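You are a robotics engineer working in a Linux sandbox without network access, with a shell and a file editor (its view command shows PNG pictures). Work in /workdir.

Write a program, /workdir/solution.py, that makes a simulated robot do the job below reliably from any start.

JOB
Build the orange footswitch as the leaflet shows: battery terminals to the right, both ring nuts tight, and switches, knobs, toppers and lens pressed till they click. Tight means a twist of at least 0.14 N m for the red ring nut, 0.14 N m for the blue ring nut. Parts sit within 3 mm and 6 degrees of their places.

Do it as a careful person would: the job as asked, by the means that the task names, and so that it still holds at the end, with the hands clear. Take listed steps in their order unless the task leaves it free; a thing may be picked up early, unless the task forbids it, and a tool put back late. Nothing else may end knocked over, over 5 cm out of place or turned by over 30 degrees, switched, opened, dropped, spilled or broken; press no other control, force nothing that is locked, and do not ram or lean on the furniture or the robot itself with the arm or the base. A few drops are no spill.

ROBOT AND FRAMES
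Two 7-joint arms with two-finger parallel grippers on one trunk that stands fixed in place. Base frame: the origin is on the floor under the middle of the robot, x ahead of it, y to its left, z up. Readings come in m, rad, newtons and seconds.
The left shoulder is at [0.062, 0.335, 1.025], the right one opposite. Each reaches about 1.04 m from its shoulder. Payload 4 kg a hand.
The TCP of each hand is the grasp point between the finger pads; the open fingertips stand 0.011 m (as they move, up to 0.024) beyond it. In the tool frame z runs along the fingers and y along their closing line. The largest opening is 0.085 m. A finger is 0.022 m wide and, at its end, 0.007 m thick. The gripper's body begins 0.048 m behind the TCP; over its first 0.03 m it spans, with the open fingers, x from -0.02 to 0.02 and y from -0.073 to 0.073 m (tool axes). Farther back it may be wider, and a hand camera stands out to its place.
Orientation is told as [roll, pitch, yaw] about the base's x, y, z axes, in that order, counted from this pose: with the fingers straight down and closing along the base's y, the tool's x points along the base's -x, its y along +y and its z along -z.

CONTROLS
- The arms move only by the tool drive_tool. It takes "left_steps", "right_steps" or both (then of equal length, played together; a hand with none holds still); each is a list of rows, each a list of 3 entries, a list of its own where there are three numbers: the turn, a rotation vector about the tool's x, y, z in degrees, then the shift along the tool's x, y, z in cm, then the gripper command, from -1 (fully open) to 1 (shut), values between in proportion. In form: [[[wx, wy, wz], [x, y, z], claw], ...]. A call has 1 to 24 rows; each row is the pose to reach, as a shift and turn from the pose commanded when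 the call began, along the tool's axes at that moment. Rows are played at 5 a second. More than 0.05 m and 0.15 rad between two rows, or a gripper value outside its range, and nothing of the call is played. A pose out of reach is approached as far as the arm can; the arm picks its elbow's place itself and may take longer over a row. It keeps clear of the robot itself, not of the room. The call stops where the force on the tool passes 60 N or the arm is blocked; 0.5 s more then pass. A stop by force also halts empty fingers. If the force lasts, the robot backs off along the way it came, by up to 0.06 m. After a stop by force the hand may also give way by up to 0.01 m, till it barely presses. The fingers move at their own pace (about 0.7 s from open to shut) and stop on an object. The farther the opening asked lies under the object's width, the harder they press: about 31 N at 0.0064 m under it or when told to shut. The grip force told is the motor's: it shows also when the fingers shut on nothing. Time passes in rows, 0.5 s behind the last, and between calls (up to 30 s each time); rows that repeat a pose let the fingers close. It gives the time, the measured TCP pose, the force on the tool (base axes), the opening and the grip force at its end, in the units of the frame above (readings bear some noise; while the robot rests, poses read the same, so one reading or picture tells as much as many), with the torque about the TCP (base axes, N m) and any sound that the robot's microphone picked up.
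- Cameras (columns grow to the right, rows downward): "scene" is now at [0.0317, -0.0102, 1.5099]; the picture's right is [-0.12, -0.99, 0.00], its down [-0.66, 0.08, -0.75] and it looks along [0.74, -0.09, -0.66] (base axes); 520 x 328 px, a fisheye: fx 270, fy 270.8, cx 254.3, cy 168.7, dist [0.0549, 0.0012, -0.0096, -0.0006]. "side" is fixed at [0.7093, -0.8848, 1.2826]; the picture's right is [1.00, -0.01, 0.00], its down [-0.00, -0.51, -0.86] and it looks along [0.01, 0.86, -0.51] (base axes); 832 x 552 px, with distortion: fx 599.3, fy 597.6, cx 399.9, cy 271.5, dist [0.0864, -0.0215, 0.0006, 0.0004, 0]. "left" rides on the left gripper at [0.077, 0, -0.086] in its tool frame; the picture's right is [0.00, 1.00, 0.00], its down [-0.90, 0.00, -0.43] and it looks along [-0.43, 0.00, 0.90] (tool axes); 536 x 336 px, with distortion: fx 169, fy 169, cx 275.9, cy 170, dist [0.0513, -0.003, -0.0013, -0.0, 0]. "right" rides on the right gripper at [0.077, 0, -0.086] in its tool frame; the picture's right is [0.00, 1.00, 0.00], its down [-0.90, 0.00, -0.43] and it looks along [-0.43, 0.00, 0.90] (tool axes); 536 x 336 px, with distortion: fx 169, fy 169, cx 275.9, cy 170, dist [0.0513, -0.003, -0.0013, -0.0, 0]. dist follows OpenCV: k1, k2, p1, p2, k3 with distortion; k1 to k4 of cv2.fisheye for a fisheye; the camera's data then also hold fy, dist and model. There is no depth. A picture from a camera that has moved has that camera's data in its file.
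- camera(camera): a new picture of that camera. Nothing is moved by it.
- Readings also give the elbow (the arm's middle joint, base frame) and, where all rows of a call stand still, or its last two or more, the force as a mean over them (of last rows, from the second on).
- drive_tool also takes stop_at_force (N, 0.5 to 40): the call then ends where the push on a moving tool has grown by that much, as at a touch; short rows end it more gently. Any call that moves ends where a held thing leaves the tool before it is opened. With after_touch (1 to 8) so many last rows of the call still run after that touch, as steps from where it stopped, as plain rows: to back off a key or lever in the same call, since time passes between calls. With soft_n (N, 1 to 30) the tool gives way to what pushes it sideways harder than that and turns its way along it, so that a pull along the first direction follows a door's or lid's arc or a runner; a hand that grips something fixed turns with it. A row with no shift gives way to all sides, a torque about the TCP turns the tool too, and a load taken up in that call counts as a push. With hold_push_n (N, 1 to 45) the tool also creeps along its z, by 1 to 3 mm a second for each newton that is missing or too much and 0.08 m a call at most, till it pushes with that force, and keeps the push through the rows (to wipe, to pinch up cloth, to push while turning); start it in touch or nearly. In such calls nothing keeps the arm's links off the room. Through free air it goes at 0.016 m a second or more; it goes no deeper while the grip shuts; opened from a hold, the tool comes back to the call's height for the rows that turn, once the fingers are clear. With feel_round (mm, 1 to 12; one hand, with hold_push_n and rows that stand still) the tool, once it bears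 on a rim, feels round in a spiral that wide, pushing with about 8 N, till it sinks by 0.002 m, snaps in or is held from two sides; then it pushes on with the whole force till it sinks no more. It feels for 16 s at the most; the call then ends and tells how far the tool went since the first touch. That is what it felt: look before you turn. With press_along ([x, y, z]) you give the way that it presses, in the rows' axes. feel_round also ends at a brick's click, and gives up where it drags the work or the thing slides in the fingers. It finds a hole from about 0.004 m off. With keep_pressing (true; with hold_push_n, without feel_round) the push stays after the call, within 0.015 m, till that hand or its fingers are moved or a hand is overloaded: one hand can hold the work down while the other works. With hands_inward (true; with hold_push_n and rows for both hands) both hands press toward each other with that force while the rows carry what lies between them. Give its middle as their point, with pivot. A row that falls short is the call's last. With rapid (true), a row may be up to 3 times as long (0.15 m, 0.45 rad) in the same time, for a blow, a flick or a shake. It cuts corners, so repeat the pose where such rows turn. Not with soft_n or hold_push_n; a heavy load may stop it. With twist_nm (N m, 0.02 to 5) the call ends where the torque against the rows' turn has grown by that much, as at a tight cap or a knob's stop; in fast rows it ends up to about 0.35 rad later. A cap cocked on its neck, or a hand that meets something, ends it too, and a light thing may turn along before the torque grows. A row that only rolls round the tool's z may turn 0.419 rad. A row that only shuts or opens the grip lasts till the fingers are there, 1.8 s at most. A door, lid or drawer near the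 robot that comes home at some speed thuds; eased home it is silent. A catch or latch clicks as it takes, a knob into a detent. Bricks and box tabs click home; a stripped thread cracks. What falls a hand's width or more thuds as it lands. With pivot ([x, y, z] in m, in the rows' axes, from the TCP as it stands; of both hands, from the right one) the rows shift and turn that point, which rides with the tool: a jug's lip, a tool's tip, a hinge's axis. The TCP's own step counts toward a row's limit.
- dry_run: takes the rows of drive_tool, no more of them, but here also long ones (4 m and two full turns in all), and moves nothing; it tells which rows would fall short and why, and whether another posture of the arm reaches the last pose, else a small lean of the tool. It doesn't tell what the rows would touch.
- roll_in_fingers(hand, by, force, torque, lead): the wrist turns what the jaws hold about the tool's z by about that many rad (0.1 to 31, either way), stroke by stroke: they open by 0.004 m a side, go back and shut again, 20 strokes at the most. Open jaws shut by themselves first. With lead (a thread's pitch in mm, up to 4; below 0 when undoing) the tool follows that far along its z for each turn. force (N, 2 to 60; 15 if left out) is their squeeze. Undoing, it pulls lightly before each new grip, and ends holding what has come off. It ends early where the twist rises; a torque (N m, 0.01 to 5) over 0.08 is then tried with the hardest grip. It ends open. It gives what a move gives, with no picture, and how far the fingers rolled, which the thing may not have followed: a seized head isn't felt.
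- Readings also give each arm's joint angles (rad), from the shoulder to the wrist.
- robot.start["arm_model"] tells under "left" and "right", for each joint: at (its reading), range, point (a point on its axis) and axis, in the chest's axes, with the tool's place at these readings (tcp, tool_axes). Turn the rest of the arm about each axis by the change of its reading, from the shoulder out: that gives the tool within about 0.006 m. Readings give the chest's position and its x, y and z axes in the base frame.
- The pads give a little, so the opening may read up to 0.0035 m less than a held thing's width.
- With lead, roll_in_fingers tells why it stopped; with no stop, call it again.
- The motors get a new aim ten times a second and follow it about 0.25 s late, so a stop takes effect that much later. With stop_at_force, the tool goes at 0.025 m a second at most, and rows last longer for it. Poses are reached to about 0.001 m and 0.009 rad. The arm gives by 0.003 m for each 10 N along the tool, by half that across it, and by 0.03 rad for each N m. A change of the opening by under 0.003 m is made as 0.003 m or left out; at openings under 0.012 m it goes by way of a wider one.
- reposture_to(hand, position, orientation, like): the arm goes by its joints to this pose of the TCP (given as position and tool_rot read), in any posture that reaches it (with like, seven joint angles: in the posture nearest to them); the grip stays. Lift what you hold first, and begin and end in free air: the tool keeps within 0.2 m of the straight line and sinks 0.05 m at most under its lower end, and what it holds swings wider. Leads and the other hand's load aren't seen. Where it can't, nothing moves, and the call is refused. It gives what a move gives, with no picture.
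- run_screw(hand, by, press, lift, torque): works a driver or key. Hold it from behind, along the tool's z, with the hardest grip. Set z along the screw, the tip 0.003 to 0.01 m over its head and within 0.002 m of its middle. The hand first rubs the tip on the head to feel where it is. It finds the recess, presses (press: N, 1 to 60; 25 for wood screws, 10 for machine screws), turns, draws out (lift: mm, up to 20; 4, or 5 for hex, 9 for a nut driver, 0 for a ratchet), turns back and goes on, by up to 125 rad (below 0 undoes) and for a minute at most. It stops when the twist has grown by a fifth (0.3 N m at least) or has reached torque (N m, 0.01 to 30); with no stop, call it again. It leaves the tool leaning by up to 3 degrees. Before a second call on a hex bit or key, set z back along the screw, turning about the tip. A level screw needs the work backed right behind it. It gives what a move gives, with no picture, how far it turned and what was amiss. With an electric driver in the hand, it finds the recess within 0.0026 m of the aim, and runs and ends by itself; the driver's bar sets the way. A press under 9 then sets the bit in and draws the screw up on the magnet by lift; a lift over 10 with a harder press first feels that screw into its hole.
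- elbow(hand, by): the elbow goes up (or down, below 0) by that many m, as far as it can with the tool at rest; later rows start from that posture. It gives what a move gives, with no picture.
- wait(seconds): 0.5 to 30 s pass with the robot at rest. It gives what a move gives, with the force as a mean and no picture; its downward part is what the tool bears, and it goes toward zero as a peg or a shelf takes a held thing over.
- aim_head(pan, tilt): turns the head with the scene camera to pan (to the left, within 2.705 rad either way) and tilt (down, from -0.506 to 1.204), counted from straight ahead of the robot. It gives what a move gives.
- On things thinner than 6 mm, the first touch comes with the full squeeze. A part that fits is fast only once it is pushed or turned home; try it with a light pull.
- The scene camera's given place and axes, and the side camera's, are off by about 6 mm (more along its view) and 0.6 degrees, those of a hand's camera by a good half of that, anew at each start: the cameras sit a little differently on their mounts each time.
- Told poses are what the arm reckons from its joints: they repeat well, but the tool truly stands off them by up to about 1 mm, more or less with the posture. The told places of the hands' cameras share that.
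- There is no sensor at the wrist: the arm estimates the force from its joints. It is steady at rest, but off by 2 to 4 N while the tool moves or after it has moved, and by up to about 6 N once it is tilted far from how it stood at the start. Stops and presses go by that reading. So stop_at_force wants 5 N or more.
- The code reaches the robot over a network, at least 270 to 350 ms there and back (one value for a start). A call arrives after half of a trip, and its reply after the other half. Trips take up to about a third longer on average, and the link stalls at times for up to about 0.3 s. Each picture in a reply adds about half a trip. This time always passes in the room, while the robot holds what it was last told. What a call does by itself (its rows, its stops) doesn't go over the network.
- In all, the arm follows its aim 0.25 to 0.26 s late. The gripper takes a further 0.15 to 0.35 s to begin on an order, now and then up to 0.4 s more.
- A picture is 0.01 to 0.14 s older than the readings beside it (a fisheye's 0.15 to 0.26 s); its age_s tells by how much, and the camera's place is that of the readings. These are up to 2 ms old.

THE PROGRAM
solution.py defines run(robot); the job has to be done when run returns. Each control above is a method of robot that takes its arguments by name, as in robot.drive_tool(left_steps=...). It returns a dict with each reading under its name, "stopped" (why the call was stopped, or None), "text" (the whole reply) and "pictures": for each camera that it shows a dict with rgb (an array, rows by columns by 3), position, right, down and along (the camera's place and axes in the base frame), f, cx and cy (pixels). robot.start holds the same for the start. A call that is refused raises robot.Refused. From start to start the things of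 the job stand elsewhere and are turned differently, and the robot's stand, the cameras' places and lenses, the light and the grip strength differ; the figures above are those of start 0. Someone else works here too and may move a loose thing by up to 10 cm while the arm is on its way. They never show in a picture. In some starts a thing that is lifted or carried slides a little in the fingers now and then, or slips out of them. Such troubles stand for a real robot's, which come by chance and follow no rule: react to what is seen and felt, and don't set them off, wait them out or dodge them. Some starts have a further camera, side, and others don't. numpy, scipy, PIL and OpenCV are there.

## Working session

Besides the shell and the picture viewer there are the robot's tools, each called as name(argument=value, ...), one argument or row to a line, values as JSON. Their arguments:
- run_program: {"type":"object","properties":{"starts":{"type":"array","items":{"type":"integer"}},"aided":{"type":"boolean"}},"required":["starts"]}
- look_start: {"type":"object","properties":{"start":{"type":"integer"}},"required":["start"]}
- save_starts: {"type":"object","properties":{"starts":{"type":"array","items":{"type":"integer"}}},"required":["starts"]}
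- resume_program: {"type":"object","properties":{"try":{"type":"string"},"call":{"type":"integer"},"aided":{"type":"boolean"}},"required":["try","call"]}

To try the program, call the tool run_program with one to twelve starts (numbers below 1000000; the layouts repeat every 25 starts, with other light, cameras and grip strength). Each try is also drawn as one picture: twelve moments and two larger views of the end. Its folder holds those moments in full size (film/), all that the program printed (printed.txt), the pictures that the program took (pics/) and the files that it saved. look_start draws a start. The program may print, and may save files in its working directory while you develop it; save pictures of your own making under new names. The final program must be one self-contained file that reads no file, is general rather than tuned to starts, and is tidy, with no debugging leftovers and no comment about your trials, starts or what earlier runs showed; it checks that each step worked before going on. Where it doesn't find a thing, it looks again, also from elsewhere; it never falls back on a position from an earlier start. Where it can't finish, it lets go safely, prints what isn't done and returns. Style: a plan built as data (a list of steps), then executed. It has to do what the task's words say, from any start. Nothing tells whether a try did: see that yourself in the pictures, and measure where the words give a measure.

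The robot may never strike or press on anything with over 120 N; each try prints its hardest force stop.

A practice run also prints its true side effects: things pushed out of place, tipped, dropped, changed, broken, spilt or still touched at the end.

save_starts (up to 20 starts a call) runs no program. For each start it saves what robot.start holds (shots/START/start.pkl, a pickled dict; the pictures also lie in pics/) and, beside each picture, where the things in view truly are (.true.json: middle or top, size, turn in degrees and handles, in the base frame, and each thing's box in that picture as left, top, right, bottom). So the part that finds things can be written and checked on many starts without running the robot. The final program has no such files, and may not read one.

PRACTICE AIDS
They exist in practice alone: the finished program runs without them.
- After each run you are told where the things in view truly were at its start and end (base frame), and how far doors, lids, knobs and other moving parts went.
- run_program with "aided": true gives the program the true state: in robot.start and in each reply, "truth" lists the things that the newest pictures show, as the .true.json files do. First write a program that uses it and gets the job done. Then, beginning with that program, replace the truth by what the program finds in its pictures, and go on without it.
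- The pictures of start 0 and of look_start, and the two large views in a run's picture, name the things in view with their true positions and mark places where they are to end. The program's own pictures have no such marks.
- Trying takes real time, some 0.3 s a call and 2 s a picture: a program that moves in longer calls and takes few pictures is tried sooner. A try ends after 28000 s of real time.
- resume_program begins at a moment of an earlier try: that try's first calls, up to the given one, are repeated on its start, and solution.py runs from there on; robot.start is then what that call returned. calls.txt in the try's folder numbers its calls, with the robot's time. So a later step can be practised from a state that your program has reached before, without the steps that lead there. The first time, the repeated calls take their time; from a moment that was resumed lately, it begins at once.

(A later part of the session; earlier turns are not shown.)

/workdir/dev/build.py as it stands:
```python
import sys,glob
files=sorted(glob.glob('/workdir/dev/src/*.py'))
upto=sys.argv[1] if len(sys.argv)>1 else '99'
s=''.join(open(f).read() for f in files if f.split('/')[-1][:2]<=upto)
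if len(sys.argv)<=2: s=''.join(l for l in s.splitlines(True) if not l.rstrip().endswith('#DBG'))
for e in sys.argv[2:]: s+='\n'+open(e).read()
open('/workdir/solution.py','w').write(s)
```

run_program(
  starts=[11003,428,453,406,414],
  aided=true,
)

```text
start 11003: the program ran to its end; ended at 258 s after 107 calls; force stops 0; side effects: none; picture: runs/041_start11003/film.png
truly, at the start (base frame, m): green battery middle [0.759, 0.411, 0.762], turned -64.0 degrees; nylon washer middle [0.786, -0.19, 0.766], turned -90.0 degrees; nylon washer middle [0.786, -0.27, 0.766], turned -90.0 degrees; circuit card middle [0.681, 0.21, 0.781], turned -90.0 degrees; orange cover middle [0.797, 0.144, 0.776], turned -101.0 degrees; red stomp switch middle [0.691, 0.363, 0.767], turned 166.0 degrees; red ring nut middle [0.741, -0.208, 0.761], turned -143.0 degrees; red switch topper middle [0.607, -0.193, 0.763], turned -86.0 degrees; blue stomp switch middle [0.588, 0.327, 0.767], turned 32.0 degrees; blue ring nut middle [0.721, -0.27, 0.761], turned -90.0 degrees; blue switch topper middle [0.62, -0.262, 0.763], turned 128.0 degrees; fluted knob middle [0.779, -0.34, 0.766], turned 148.0 degrees; fluted knob middle [0.723, -0.361, 0.766], turned 30.0 degrees; fluted knob middle [0.686, -0.36, 0.766], turned -90.0 degrees; yellow lens middle [0.646, -0.337, 0.763], turned 25.0 degrees; footswitch plate middle [0.696, 0.0, 0.772], turned -90.0 degrees
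truly, at the end (base frame, m): green battery middle [0.759, 0.411, 0.762], turned -64.0 degrees; nylon washer middle [0.786, -0.19, 0.766], turned -90.0 degrees; nylon washer middle [0.786, -0.27, 0.766], turned -90.0 degrees; circuit card middle [0.697, -0.001, 0.797], turned -90.0 degrees; orange cover middle [0.797, 0.144, 0.776], turned -101.0 degrees; red stomp switch middle [0.691, 0.363, 0.767], turned 166.0 degrees; red ring nut middle [0.741, -0.208, 0.761], turned -143.0 degrees; red switch topper middle [0.607, -0.193, 0.763], turned -86.0 degrees; blue stomp switch middle [0.588, 0.327, 0.767], turned 32.0 degrees; blue ring nut middle [0.721, -0.27, 0.761], turned -90.0 degrees; blue switch topper middle [0.62, -0.262, 0.763], turned 128.0 degrees; fluted knob middle [0.779, -0.34, 0.766], turned 148.0 degrees; fluted knob middle [0.723, -0.361, 0.766], turned 30.0 degrees; fluted knob middle [0.686, -0.36, 0.766], turned -90.0 degrees; yellow lens middle [0.646, -0.337, 0.763], turned 25.0 degrees; teal t-shirt middle [0.684, 0.541, 0.789], its own corners (two of the hem, then the upper outer ends) [[0.692, 0.448, 0.748], [0.665, 0.552, 0.747], [0.813, 0.461, 0.757], [0.624, 0.472, 0.746]], the middle of its top edge [0.716, 0.652, 0.75], 12% lying open
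True 1
done
Setback injected at (0.684,0.165,0.820) 270/0/0
Setback with the card: the card slipped in the fingers

start 428: the program ran to its end; ended at 278 s after 115 calls; force stops 0; side effects: none; picture: runs/041_start428/film.png
truly, at the start (base frame, m): green battery middle [0.758, 0.411, 0.762], turned -64.0 degrees; nylon washer middle [0.786, -0.19, 0.766], turned -90.0 degrees; nylon washer middle [0.786, -0.27, 0.766], turned -90.0 degrees; circuit card middle [0.681, 0.21, 0.781], turned -90.0 degrees; orange cover middle [0.797, 0.144, 0.776], turned -101.0 degrees; red stomp switch middle [0.69, 0.363, 0.767], turned 166.0 degrees; red ring nut middle [0.741, -0.208, 0.761], turned -142.0 degrees; red switch topper middle [0.607, -0.193, 0.763], turned -86.0 degrees; blue stomp switch middle [0.588, 0.327, 0.767], turned 32.0 degrees; blue ring nut middle [0.721, -0.27, 0.761], turned -90.0 degrees; blue switch topper middle [0.62, -0.262, 0.763], turned 128.0 degrees; fluted knob middle [0.779, -0.34, 0.766], turned 148.0 degrees; fluted knob middle [0.723, -0.361, 0.766], turned 30.0 degrees; fluted knob middle [0.686, -0.36, 0.766], turned -90.0 degrees; yellow lens middle [0.646, -0.337, 0.763], turned 25.0 degrees; folded teal t-shirt middle [0.707, -0.582, 0.774], turned -89.0 degrees
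truly, at the end (base frame, m): green battery middle [0.758, 0.411, 0.762], turned -64.0 degrees; nylon washer middle [0.786, -0.19, 0.766], turned -90.0 degrees; nylon washer middle [0.786, -0.27, 0.766], turned -90.0 degrees; circuit card middle [0.696, -0.001, 0.797], turned -91.0 degrees; orange cover middle [0.797, 0.144, 0.776], turned -101.0 degrees; red stomp switch middle [0.69, 0.363, 0.767], turned 166.0 degrees; red ring nut middle [0.741, -0.208, 0.761], turned -143.0 degrees; red switch topper middle [0.607, -0.193, 0.763], turned -86.0 degrees; blue stomp switch middle [0.588, 0.327, 0.767], turned 32.0 degrees; blue ring nut middle [0.721, -0.27, 0.761], turned -90.0 degrees; blue switch topper middle [0.62, -0.262, 0.763], turned 128.0 degrees; fluted knob middle [0.779, -0.34, 0.766], turned 148.0 degrees; fluted knob middle [0.723, -0.361, 0.766], turned 30.0 degrees; fluted knob middle [0.686, -0.36, 0.766], turned -90.0 degrees; yellow lens middle [0.646, -0.337, 0.763], turned 25.0 degrees; teal t-shirt middle [0.683, 0.542, 0.789], its own corners (two of the hem, then the upper outer ends) [[0.692, 0.448, 0.748], [0.664, 0.552, 0.747], [0.812, 0.461, 0.757], [0.624, 0.473, 0.746]], the middle of its top edge [0.716, 0.652, 0.75], 12% lying open
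True 1
done
Setback injected at (0.684,0.168,0.821) 270/0/0
Setback with the card: the card slipped in the fingers

start 453: the program ran to its end; ended at 310 s after 117 calls; force stops 0; side effects: none; picture: runs/041_start453/film.png
truly, at the start (base frame, m): green battery middle [0.759, 0.411, 0.762], turned -64.0 degrees; nylon washer middle [0.786, -0.19, 0.766], turned -90.0 degrees; nylon washer middle [0.786, -0.27, 0.766], turned -90.0 degrees; circuit card middle [0.681, 0.21, 0.781], turned -90.0 degrees; orange cover middle [0.797, 0.144, 0.776], turned -101.0 degrees; red stomp switch middle [0.691, 0.363, 0.767], turned 166.0 degrees; red ring nut middle [0.741, -0.208, 0.761], turned -143.0 degrees; red switch topper middle [0.607, -0.193, 0.763], turned -86.0 degrees; blue stomp switch middle [0.588, 0.327, 0.767], turned 32.0 degrees; blue ring nut middle [0.721, -0.27, 0.761], turned -90.0 degrees; blue switch topper middle [0.62, -0.262, 0.763], turned 128.0 degrees; fluted knob middle [0.779, -0.34, 0.766], turned 148.0 degrees; fluted knob middle [0.723, -0.361, 0.766], turned 30.0 degrees; fluted knob middle [0.686, -0.36, 0.766], turned -90.0 degrees; yellow lens middle [0.646, -0.337, 0.763], turned 25.0 degrees; footswitch plate middle [0.696, 0.0, 0.772], turned -90.0 degrees
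truly, at the end (base frame, m): green battery middle [0.759, 0.411, 0.762], turned -64.0 degrees; nylon washer middle [0.786, -0.19, 0.766], turned -90.0 degrees; nylon washer middle [0.786, -0.27, 0.766], turned -90.0 degrees; circuit card middle [0.696, 0.0, 0.797], turned -90.0 degrees; orange cover middle [0.797, 0.144, 0.776], turned -101.0 degrees; red stomp switch middle [0.691, 0.363, 0.767], turned 166.0 degrees; red ring nut middle [0.741, -0.208, 0.761], turned -143.0 degrees; red switch topper middle [0.607, -0.193, 0.763], turned -86.0 degrees; blue stomp switch middle [0.588, 0.327, 0.767], turned 32.0 degrees; blue ring nut middle [0.721, -0.27, 0.761], turned -90.0 degrees; blue switch topper middle [0.62, -0.262, 0.763], turned 128.0 degrees; fluted knob middle [0.779, -0.34, 0.766], turned 148.0 degrees; fluted knob middle [0.723, -0.361, 0.766], turned 30.0 degrees; fluted knob middle [0.686, -0.36, 0.766], turned -90.0 degrees; yellow lens middle [0.646, -0.337, 0.763], turned 25.0 degrees; teal t-shirt middle [0.684, 0.541, 0.789], its own corners (two of the hem, then the upper outer ends) [[0.692, 0.448, 0.748], [0.665, 0.552, 0.747], [0.813, 0.461, 0.757], [0.624, 0.472, 0.746]], the middle of its top edge [0.716, 0.652, 0.75], 12% lying open
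True 1
done
Setback injected at (0.685,0.158,0.821) 270/0/0
Setback with the card: the card slipped in the fingers

start 406: the program ran to its end; ended at 287 s after 117 calls; force stops 0; side effects: none; picture: runs/041_start406/film.png
truly, at the start (base frame, m): green battery middle [0.766, 0.296, 0.765], turned -133.0 degrees; nylon washer middle [0.786, -0.24, 0.766], turned -90.0 degrees; nylon washer middle [0.786, -0.32, 0.766], turned -90.0 degrees; circuit card middle [0.681, 0.16, 0.781], turned -90.0 degrees; orange cover middle [0.851, 0.104, 0.771], turned 89.0 degrees; red stomp switch middle [0.756, 0.367, 0.759], turned 42.0 degrees; red ring nut middle [0.682, -0.188, 0.761], turned -111.0 degrees; red switch topper middle [0.618, -0.191, 0.763], turned -39.0 degrees; blue stomp switch middle [0.571, 0.289, 0.767], turned 84.0 degrees; blue ring nut middle [0.657, -0.299, 0.761], turned 113.0 degrees; blue switch topper middle [0.59, -0.235, 0.763], turned 148.0 degrees; fluted knob middle [0.796, -0.41, 0.766], turned -90.0 degrees; fluted knob middle [0.753, -0.377, 0.766], turned 97.0 degrees; fluted knob middle [0.686, -0.41, 0.766], turned -90.0 degrees; yellow lens middle [0.555, -0.379, 0.763], turned -139.0 degrees; footswitch plate middle [0.696, -0.05, 0.772], turned -90.0 degrees
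truly, at the end (base frame, m): green battery middle [0.766, 0.296, 0.765], turned -133.0 degrees; nylon washer middle [0.786, -0.24, 0.766], turned -90.0 degrees; nylon washer middle [0.786, -0.32, 0.766], turned -90.0 degrees; circuit card middle [0.696, -0.05, 0.797], turned -89.0 degrees; orange cover middle [0.851, 0.104, 0.771], turned 89.0 degrees; red stomp switch middle [0.756, 0.367, 0.759], turned 42.0 degrees; red ring nut middle [0.682, -0.188, 0.761], turned -111.0 degrees; red switch topper middle [0.618, -0.191, 0.763], turned -39.0 degrees; blue stomp switch middle [0.571, 0.289, 0.767], turned 84.0 degrees; blue ring nut middle [0.657, -0.299, 0.761], turned 113.0 degrees; blue switch topper middle [0.59, -0.235, 0.763], turned 148.0 degrees; fluted knob middle [0.796, -0.41, 0.766], turned -90.0 degrees; fluted knob middle [0.753, -0.377, 0.766], turned 97.0 degrees; fluted knob middle [0.686, -0.41, 0.766], turned -90.0 degrees; yellow lens middle [0.555, -0.379, 0.763], turned -139.0 degrees; teal t-shirt middle [0.683, 0.492, 0.789], its own corners (two of the hem, then the upper outer ends) [[0.692, 0.398, 0.748], [0.664, 0.502, 0.747], [0.812, 0.411, 0.757], [0.624, 0.423, 0.746]], the middle of its top edge [0.716, 0.602, 0.75], 12% lying open
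True 1
done
Setback injected at (0.683,0.131,0.822) 270/-7/0
Setback with the card: the card slipped in the fingers

start 414: the program ran to its end; ended at 321 s after 128 calls; force stops 0; side effects: none; picture: runs/041_start414/film.png
truly, at the start (base frame, m): green battery middle [0.786, 0.255, 0.765], turned -90.0 degrees; nylon washer middle [0.786, -0.29, 0.766], turned -90.0 degrees; nylon washer middle [0.786, -0.37, 0.766], turned -90.0 degrees; circuit card middle [0.681, 0.11, 0.781], turned -90.0 degrees; orange cover middle [0.839, -0.008, 0.774], turned -85.0 degrees; red stomp switch middle [0.747, 0.318, 0.76], turned 90.0 degrees; red ring nut middle [0.698, -0.251, 0.761], turned -7.0 degrees; red switch topper middle [0.626, -0.334, 0.763], turned -170.0 degrees; blue stomp switch middle [0.616, 0.272, 0.767], turned -134.0 degrees; blue ring nut middle [0.733, -0.366, 0.761], turned 110.0 degrees; blue switch topper middle [0.605, -0.39, 0.763], turned 49.0 degrees; fluted knob middle [0.84, -0.509, 0.754], turned -88.0 degrees; fluted knob middle [0.703, -0.419, 0.766], turned 41.0 degrees; fluted knob middle [0.682, -0.475, 0.766], turned 87.0 degrees; yellow lens middle [0.661, -0.422, 0.763], turned 98.0 degrees; teal t-shirt middle [0.684, 0.441, 0.789], its own corners (two of the hem, then the upper outer ends) [[0.692, 0.348, 0.748], [0.665, 0.452, 0.747], [0.813, 0.361, 0.757], [0.624, 0.372, 0.746]], the middle of its top edge [0.716, 0.552, 0.75], 12% lying open
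truly, at the end (base frame, m): green battery middle [0.786, 0.255, 0.765], turned -90.0 degrees; nylon washer middle [0.786, -0.29, 0.766], turned -90.0 degrees; nylon washer middle [0.786, -0.37, 0.766], turned -90.0 degrees; circuit card middle [0.697, -0.1, 0.797], turned -90.0 degrees; orange cover middle [0.839, -0.008, 0.774], turned -85.0 degrees; red stomp switch middle [0.747, 0.318, 0.76], turned 90.0 degrees; red ring nut middle [0.698, -0.251, 0.761], turned -7.0 degrees; red switch topper middle [0.626, -0.334, 0.763], turned -170.0 degrees; blue stomp switch middle [0.616, 0.272, 0.767], turned -133.0 degrees; blue ring nut middle [0.733, -0.366, 0.761], turned 110.0 degrees; blue switch topper middle [0.605, -0.39, 0.763], turned 49.0 degrees; fluted knob middle [0.84, -0.509, 0.754], turned -88.0 degrees; fluted knob middle [0.703, -0.419, 0.766], turned 41.0 degrees; fluted knob middle [0.682, -0.475, 0.766], turned 87.0 degrees; yellow lens middle [0.661, -0.422, 0.763], turned 98.0 degrees; teal t-shirt middle [0.684, 0.441, 0.789], its own corners (two of the hem, then the upper outer ends) [[0.692, 0.348, 0.748], [0.665, 0.452, 0.747], [0.813, 0.361, 0.757], [0.624, 0.372, 0.746]], the middle of its top edge [0.716, 0.552, 0.75], 12% lying open
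True 1
done
Setback LEANT 1 ['the left upper arm leant on something, up to 62 N']
Setback injected at (0.683,0.071,0.835) 270/14/0
Setback with the card: the card slipped in the fingers
```

```bash
cd /workdir/runs; cp ../dev/old/solution_036.py ../solution.py; for d in 041_*; do echo "#### $d"; grep "^odd\|^prep\|^unwind\|^Setback\|^grip\|^rim\|^touch\|wrong\|plan cost\|truth circ" $d/log.txt | cut -c1-150; done
```

```text
#### 041_start11003
prep a call was refused: it found no way there; nothing moved
odd left [0.037, 0.525, -0.581, 1.278, 0.283, 1.415, 2.545]
odd right [2.794, -0.529, 2.143, 1.408, 0.442, 1.435, 2.494]
unwind [2.794, -0.529, 2.143, 1.408, 0.442, 1.435, 2.494]
plan cost 0.2 30.5 False
grip 43.9 [ 0.1 -0.   0. ] [0. 0. 0.]
Setback injected at (0.684,0.165,0.820) 270/0/0
Setback with the card: the card slipped in the fingers
plan cost -1.4 28.6 False
grip 33.5 [ 0.2 -0.  -0.2] [ 0.  -0.4  0. ]
   truth circuit card [-0.4  0.7  3.4] tilt 8 0.6 yaw -90.0 -90.3
touch [-0.2  0.2  3.4] allowed 4.0 [-0.5  1.   2. ] False
#### 041_start406
prep a call was refused: it found no way there; nothing moved
odd left [0.136, 0.415, -0.597, 1.433, 0.234, 1.365, 2.4]
odd right [1.354, -0.112, 2.173, 1.641, -3.046, -1.442, 0.812]
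unwind [1.354, -0.112, 2.173, 1.641, -3.046, -1.442, 0.812]
plan cost 0.1 31.2 False
grip 44.0 [ 0.  -0.   0.3] [0.  0.3 0. ]
Setback injected at (0.683,0.131,0.822) 270/-7/0
Setback with the card: the card slipped in the fingers
plan cost -1.3 29.7 False
grip 33.5 [-0.  -0.  -0.3] [0. 0. 0.]
   truth circuit card [0.2 0.3 3.8] tilt 8 1.0 yaw -89.0 -89.9
touch [ 0.  -0.1  3. ] allowed 4.0 [-1.5  1.   1.3] False
#### 041_start414
Setback LEANT 1 ['the left upper arm leant on something, up to 62 N']
odd left [1.518, -0.026, 1.15, 1.986, -0.846, 0.387, -0.209]
odd right [-2.559, -0.557, -1.843, 1.443, 2.606, -1.536, 0.688]
unwind [1.518, -0.028, 1.148, 1.986, -0.848, 0.387, -0.206]
unwind [-2.559, -0.557, -1.841, 1.443, 2.606, -1.536, 0.688]
plan cost 2.0 36.3 False
grip 33.6 [ 0.2  0.  -0.1] [ 0.  -0.6  0. ]
Setback injected at (0.683,0.071,0.835) 270/14/0
Setback with the card: the card slipped in the fingers
plan cost -0.9 33.3 False
grip 33.6 [-0.3  0.   0. ] [0.  0.2 0. ]
   truth circuit card [-1.2 -0.2  2.7] tilt 9 0.3 yaw -90.0 -89.9
rim [-0.1  0.5  7.9] allowed 4.0 [ 0.4 -2.6  2.2] False
touch [0.9 0.1 1.4] allowed 4.0 [ 0.2 -2.   2.4] False
#### 041_start428
prep a call was refused: it found no way there; nothing moved
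odd left [0.148, 0.304, -0.424, 1.492, 0.126, 1.374, 2.56]
odd right [-0.935, 0.435, -0.19, 1.429, -3.058, -1.292, 0.742]
unwind [-0.935, 0.435, -0.19, 1.429, -3.058, -1.292, 0.742]
plan cost 0.2 30.5 False
grip 44.0 [-0.2  0.  -0. ] [0.  0.5 0. ]
Setback injected at (0.684,0.168,0.821) 270/0/0
Setback with the card: the card slipped in the fingers
plan cost -1.5 28.6 False
grip 33.5 [ 0.2 -0.   0. ] [ 0. -0.  0.]
   truth circuit card [0.3 0.9 3.1] tilt 7 0.4 yaw -91.0 -90.3
touch [0.4 0.3 2.4] allowed 4.0 [ 0.6 -0.5 -1.7] False
#### 041_start453
odd left [-0.122, 0.436, -0.623, 1.375, -2.887, -1.405, -0.492]
odd right [2.438, -0.644, 1.773, 1.67, 0.641, 1.367, 2.372]
unwind [-0.122, 0.435, -0.623, 1.375, -2.887, -1.405, -0.492]
unwind [2.438, -0.644, 1.772, 1.67, 0.641, 1.367, 2.372]
plan cost 0.1 30.1 False
grip 44.1 [-0.2  0.   0.1] [ 0.  -0.1  0. ]
Setback injected at (0.685,0.158,0.821) 270/0/0
Setback with the card: the card slipped in the fingers
plan cost -1.4 28.6 False
grip 33.6 [-0.1  0.   0.1] [ 0.  -0.5  0. ]
   truth circuit card [0.4 1.  1.4] tilt 4 0.9 yaw -90.0 -90.1
touch [-0.1  0.   2.1] allowed 4.0 [ 0.4  1.2 -1.8] False
```

```bash
cd /workdir/dev; python3 build.py; python3 lint.py; cp ../solution.py old/solution_042.py; rm -rf old/src_v9; cp -r src old/src_v9; diff old/solution_036.py ../solution.py
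```

```text
undefined set()
once []
attrs stored only set()
long []
blank [] [16]
883a884,885
> # The joint angles of either arm, roughly, with its elbow up, its fingers down and no joint near its end.
> EASY_POSTURE = [0, 0.7, 0, 1.2, 0, 1.2, 0]
950c952
<         self.aim, self.opening, self.load, self.parked, self.home = self.tool, self.width, None, False, None
---
>         self.aim, self.opening, self.load, self.parked = self.tool, self.width, None, False
1104,1108d1105
<     def note_home(self):
<         """Notes the present posture, with the tool a little higher, as one to come back to."""
<         self.home = {"position": (self.read("position") + 0.09 * EZ).tolist(),
<                      "orientation": list(self.read("tool_rot")), "like": list(self.read("joint angles"))}
< 
1110,1112c1107,1111
<         """Goes home by the joints if the wrist has turned over or run against its end."""
<         if abs(self.roll) > 3.03 or self.read("joint angles")[5] < 0:
<             high = shifted(self.unrolled(0.6), (self.home["position"][2] - self.aim[2, 3]) * EZ)
---
>         """Goes by the joints into an easy posture high over the bench, if the shoulder or the wrist is
>         turned over or a joint has run against its end."""
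>         joints, home = np.array(self.read("joint angles")), [0.6, self.side * 0.27, 1.0]
>         if abs(joints).max() > 3.03 or min(joints[1], joints[5]) < 0:
>             high = shifted(self.unrolled(0.6), max(home[2] - self.aim[2, 3], 0) * EZ)
1114c1113
<             self.link.call("reposture_to", hand=self.hand, **self.home)
---
>             self.link.call("reposture_to", hand=self.hand, position=home, orientation=[0, 0, np.pi], like=EASY_POSTURE)
1158a1158,1162
> # A way to close the fingers on a thing: along which axis, on what width, how far over its foot the fingertips
> # stay when it is upright (mm), and its handicap if it is a second choice. After a setback, that counts in its favour.
> Pinch = collections.namedtuple("Pinch", "axis width low handicap", defaults=[0])
> 
> 
1162,1164c1166
<     `across` lists the axes to close along and the widths there. With the thing upright, the
<     fingertips stay `low` over its foot. It may be let go `slack` over its seat, and `drop` over
<     the board when it is stood up.
---
>     The thing may be let go `slack` over its seat, and `drop` over the board when it is stood up.
1167c1169
<     def __init__(self, kind, across, low, tilts=(0, 7, 14, 22, 32), slack=1.5, drop=0):
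---
>     def __init__(self, kind, *pinches, tilts=(0, 7, 14, 22, 32), slack=1.5, drop=0):
1169c1171
<         for axis, width in across:
---
>         for axis, width, low, handicap in pinches:
1175c1177
<                     grips.append(self.grip(y, z, z * room / np.cos(tilt), width))
---
>                     grips.append((self.grip(y, z, z * room / np.cos(tilt), width), width, handicap))
1181,1182c1183,1184
<                         grips.append(self.grip(y, z, tip, width))
<         self.tools, self.widths = (np.array(column) for column in zip(*grips))
---
>                         grips.append((self.grip(y, z, tip, width), width, handicap))
>         self.tools, self.widths, self.handicaps = (np.array(column) for column in zip(*grips))
1199c1201
<         return pose(tip - tip_depth(width * MM) * z, np.c_[np.cross(y, z), y, z]), width
---
>         return pose(tip - tip_depth(width * MM) * z, np.c_[np.cross(y, z), y, z])
1307c1309,1310
<         return cost + self.handling.risks(inv(here) @ tools), tools
---
>         handicaps = self.handling.handicaps * (-1 if self.step.setbacks else 1)
>         return cost + self.handling.risks(inv(here) @ tools) + handicaps, tools
1358,1366c1361,1370
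<     battery = Handling(BATTERY, [(EY, 26), (EX, 49), (EZ, 17)], 4, slack=7)
<     switches = {colour: Handling(switch(colour), [(EY, 20)], 7) for colour in BUSHINGS}
<     card = Handling(CARD, [(EY, 44)], -5)
<     cover = Handling(COVER, [(EY, 57)], 12, (0, 7, 14, 22, 32, 42, 52))
<     washer = Handling(WASHER, [(EY, 27)], -6.5, (0, 7, 14), slack=9)
<     nuts = {colour: Handling(nut(colour), [(EY, 24)], 1.5) for colour in BUSHINGS}
<     knob = Handling(KNOB, [(EY, 19)], 4)
<     toppers = {colour: Handling(topper(colour), [(EY, 22)], 3) for colour in BUSHINGS}
<     lens = Handling(LENS, [(EY, 12)], 2.5, drop=5)
---
>     battery = Handling(BATTERY, Pinch(EY, 26, 4), Pinch(EX, 49, 4), Pinch(EZ, 17, 4), slack=7)
>     switches = {colour: Handling(switch(colour), Pinch(EY, 20, 7)) for colour in BUSHINGS}
>     # The card is held by its edges or, if it has come off its stand, by the parts on it.
>     card = Handling(CARD, Pinch(EY, 44, -6.5), Pinch(EY, 33, 7, handicap=1.5))
>     cover = Handling(COVER, Pinch(EY, 57, 12), tilts=(0, 7, 14, 22, 32, 42, 52))
>     washer = Handling(WASHER, Pinch(EY, 27, -6.5), tilts=(0, 7, 14), slack=9)
>     nuts = {colour: Handling(nut(colour), Pinch(EY, 24, 1.5)) for colour in BUSHINGS}
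>     knob = Handling(KNOB, Pinch(EY, 19, 4))
>     toppers = {colour: Handling(topper(colour), Pinch(EY, 22, 3)) for colour in BUSHINGS}
>     lens = Handling(LENS, Pinch(EY, 12, 2.5), drop=5)
1393a1398,1399
>             arm.unwind()
>         for arm in self.arms:
1398c1404
<             arm.note_home()
---
>             arm.unwind()
1961a1968
>                 self.shunned += [arm.load.origin for arm in self.arms if arm.load and step.setbacks > 1]
```

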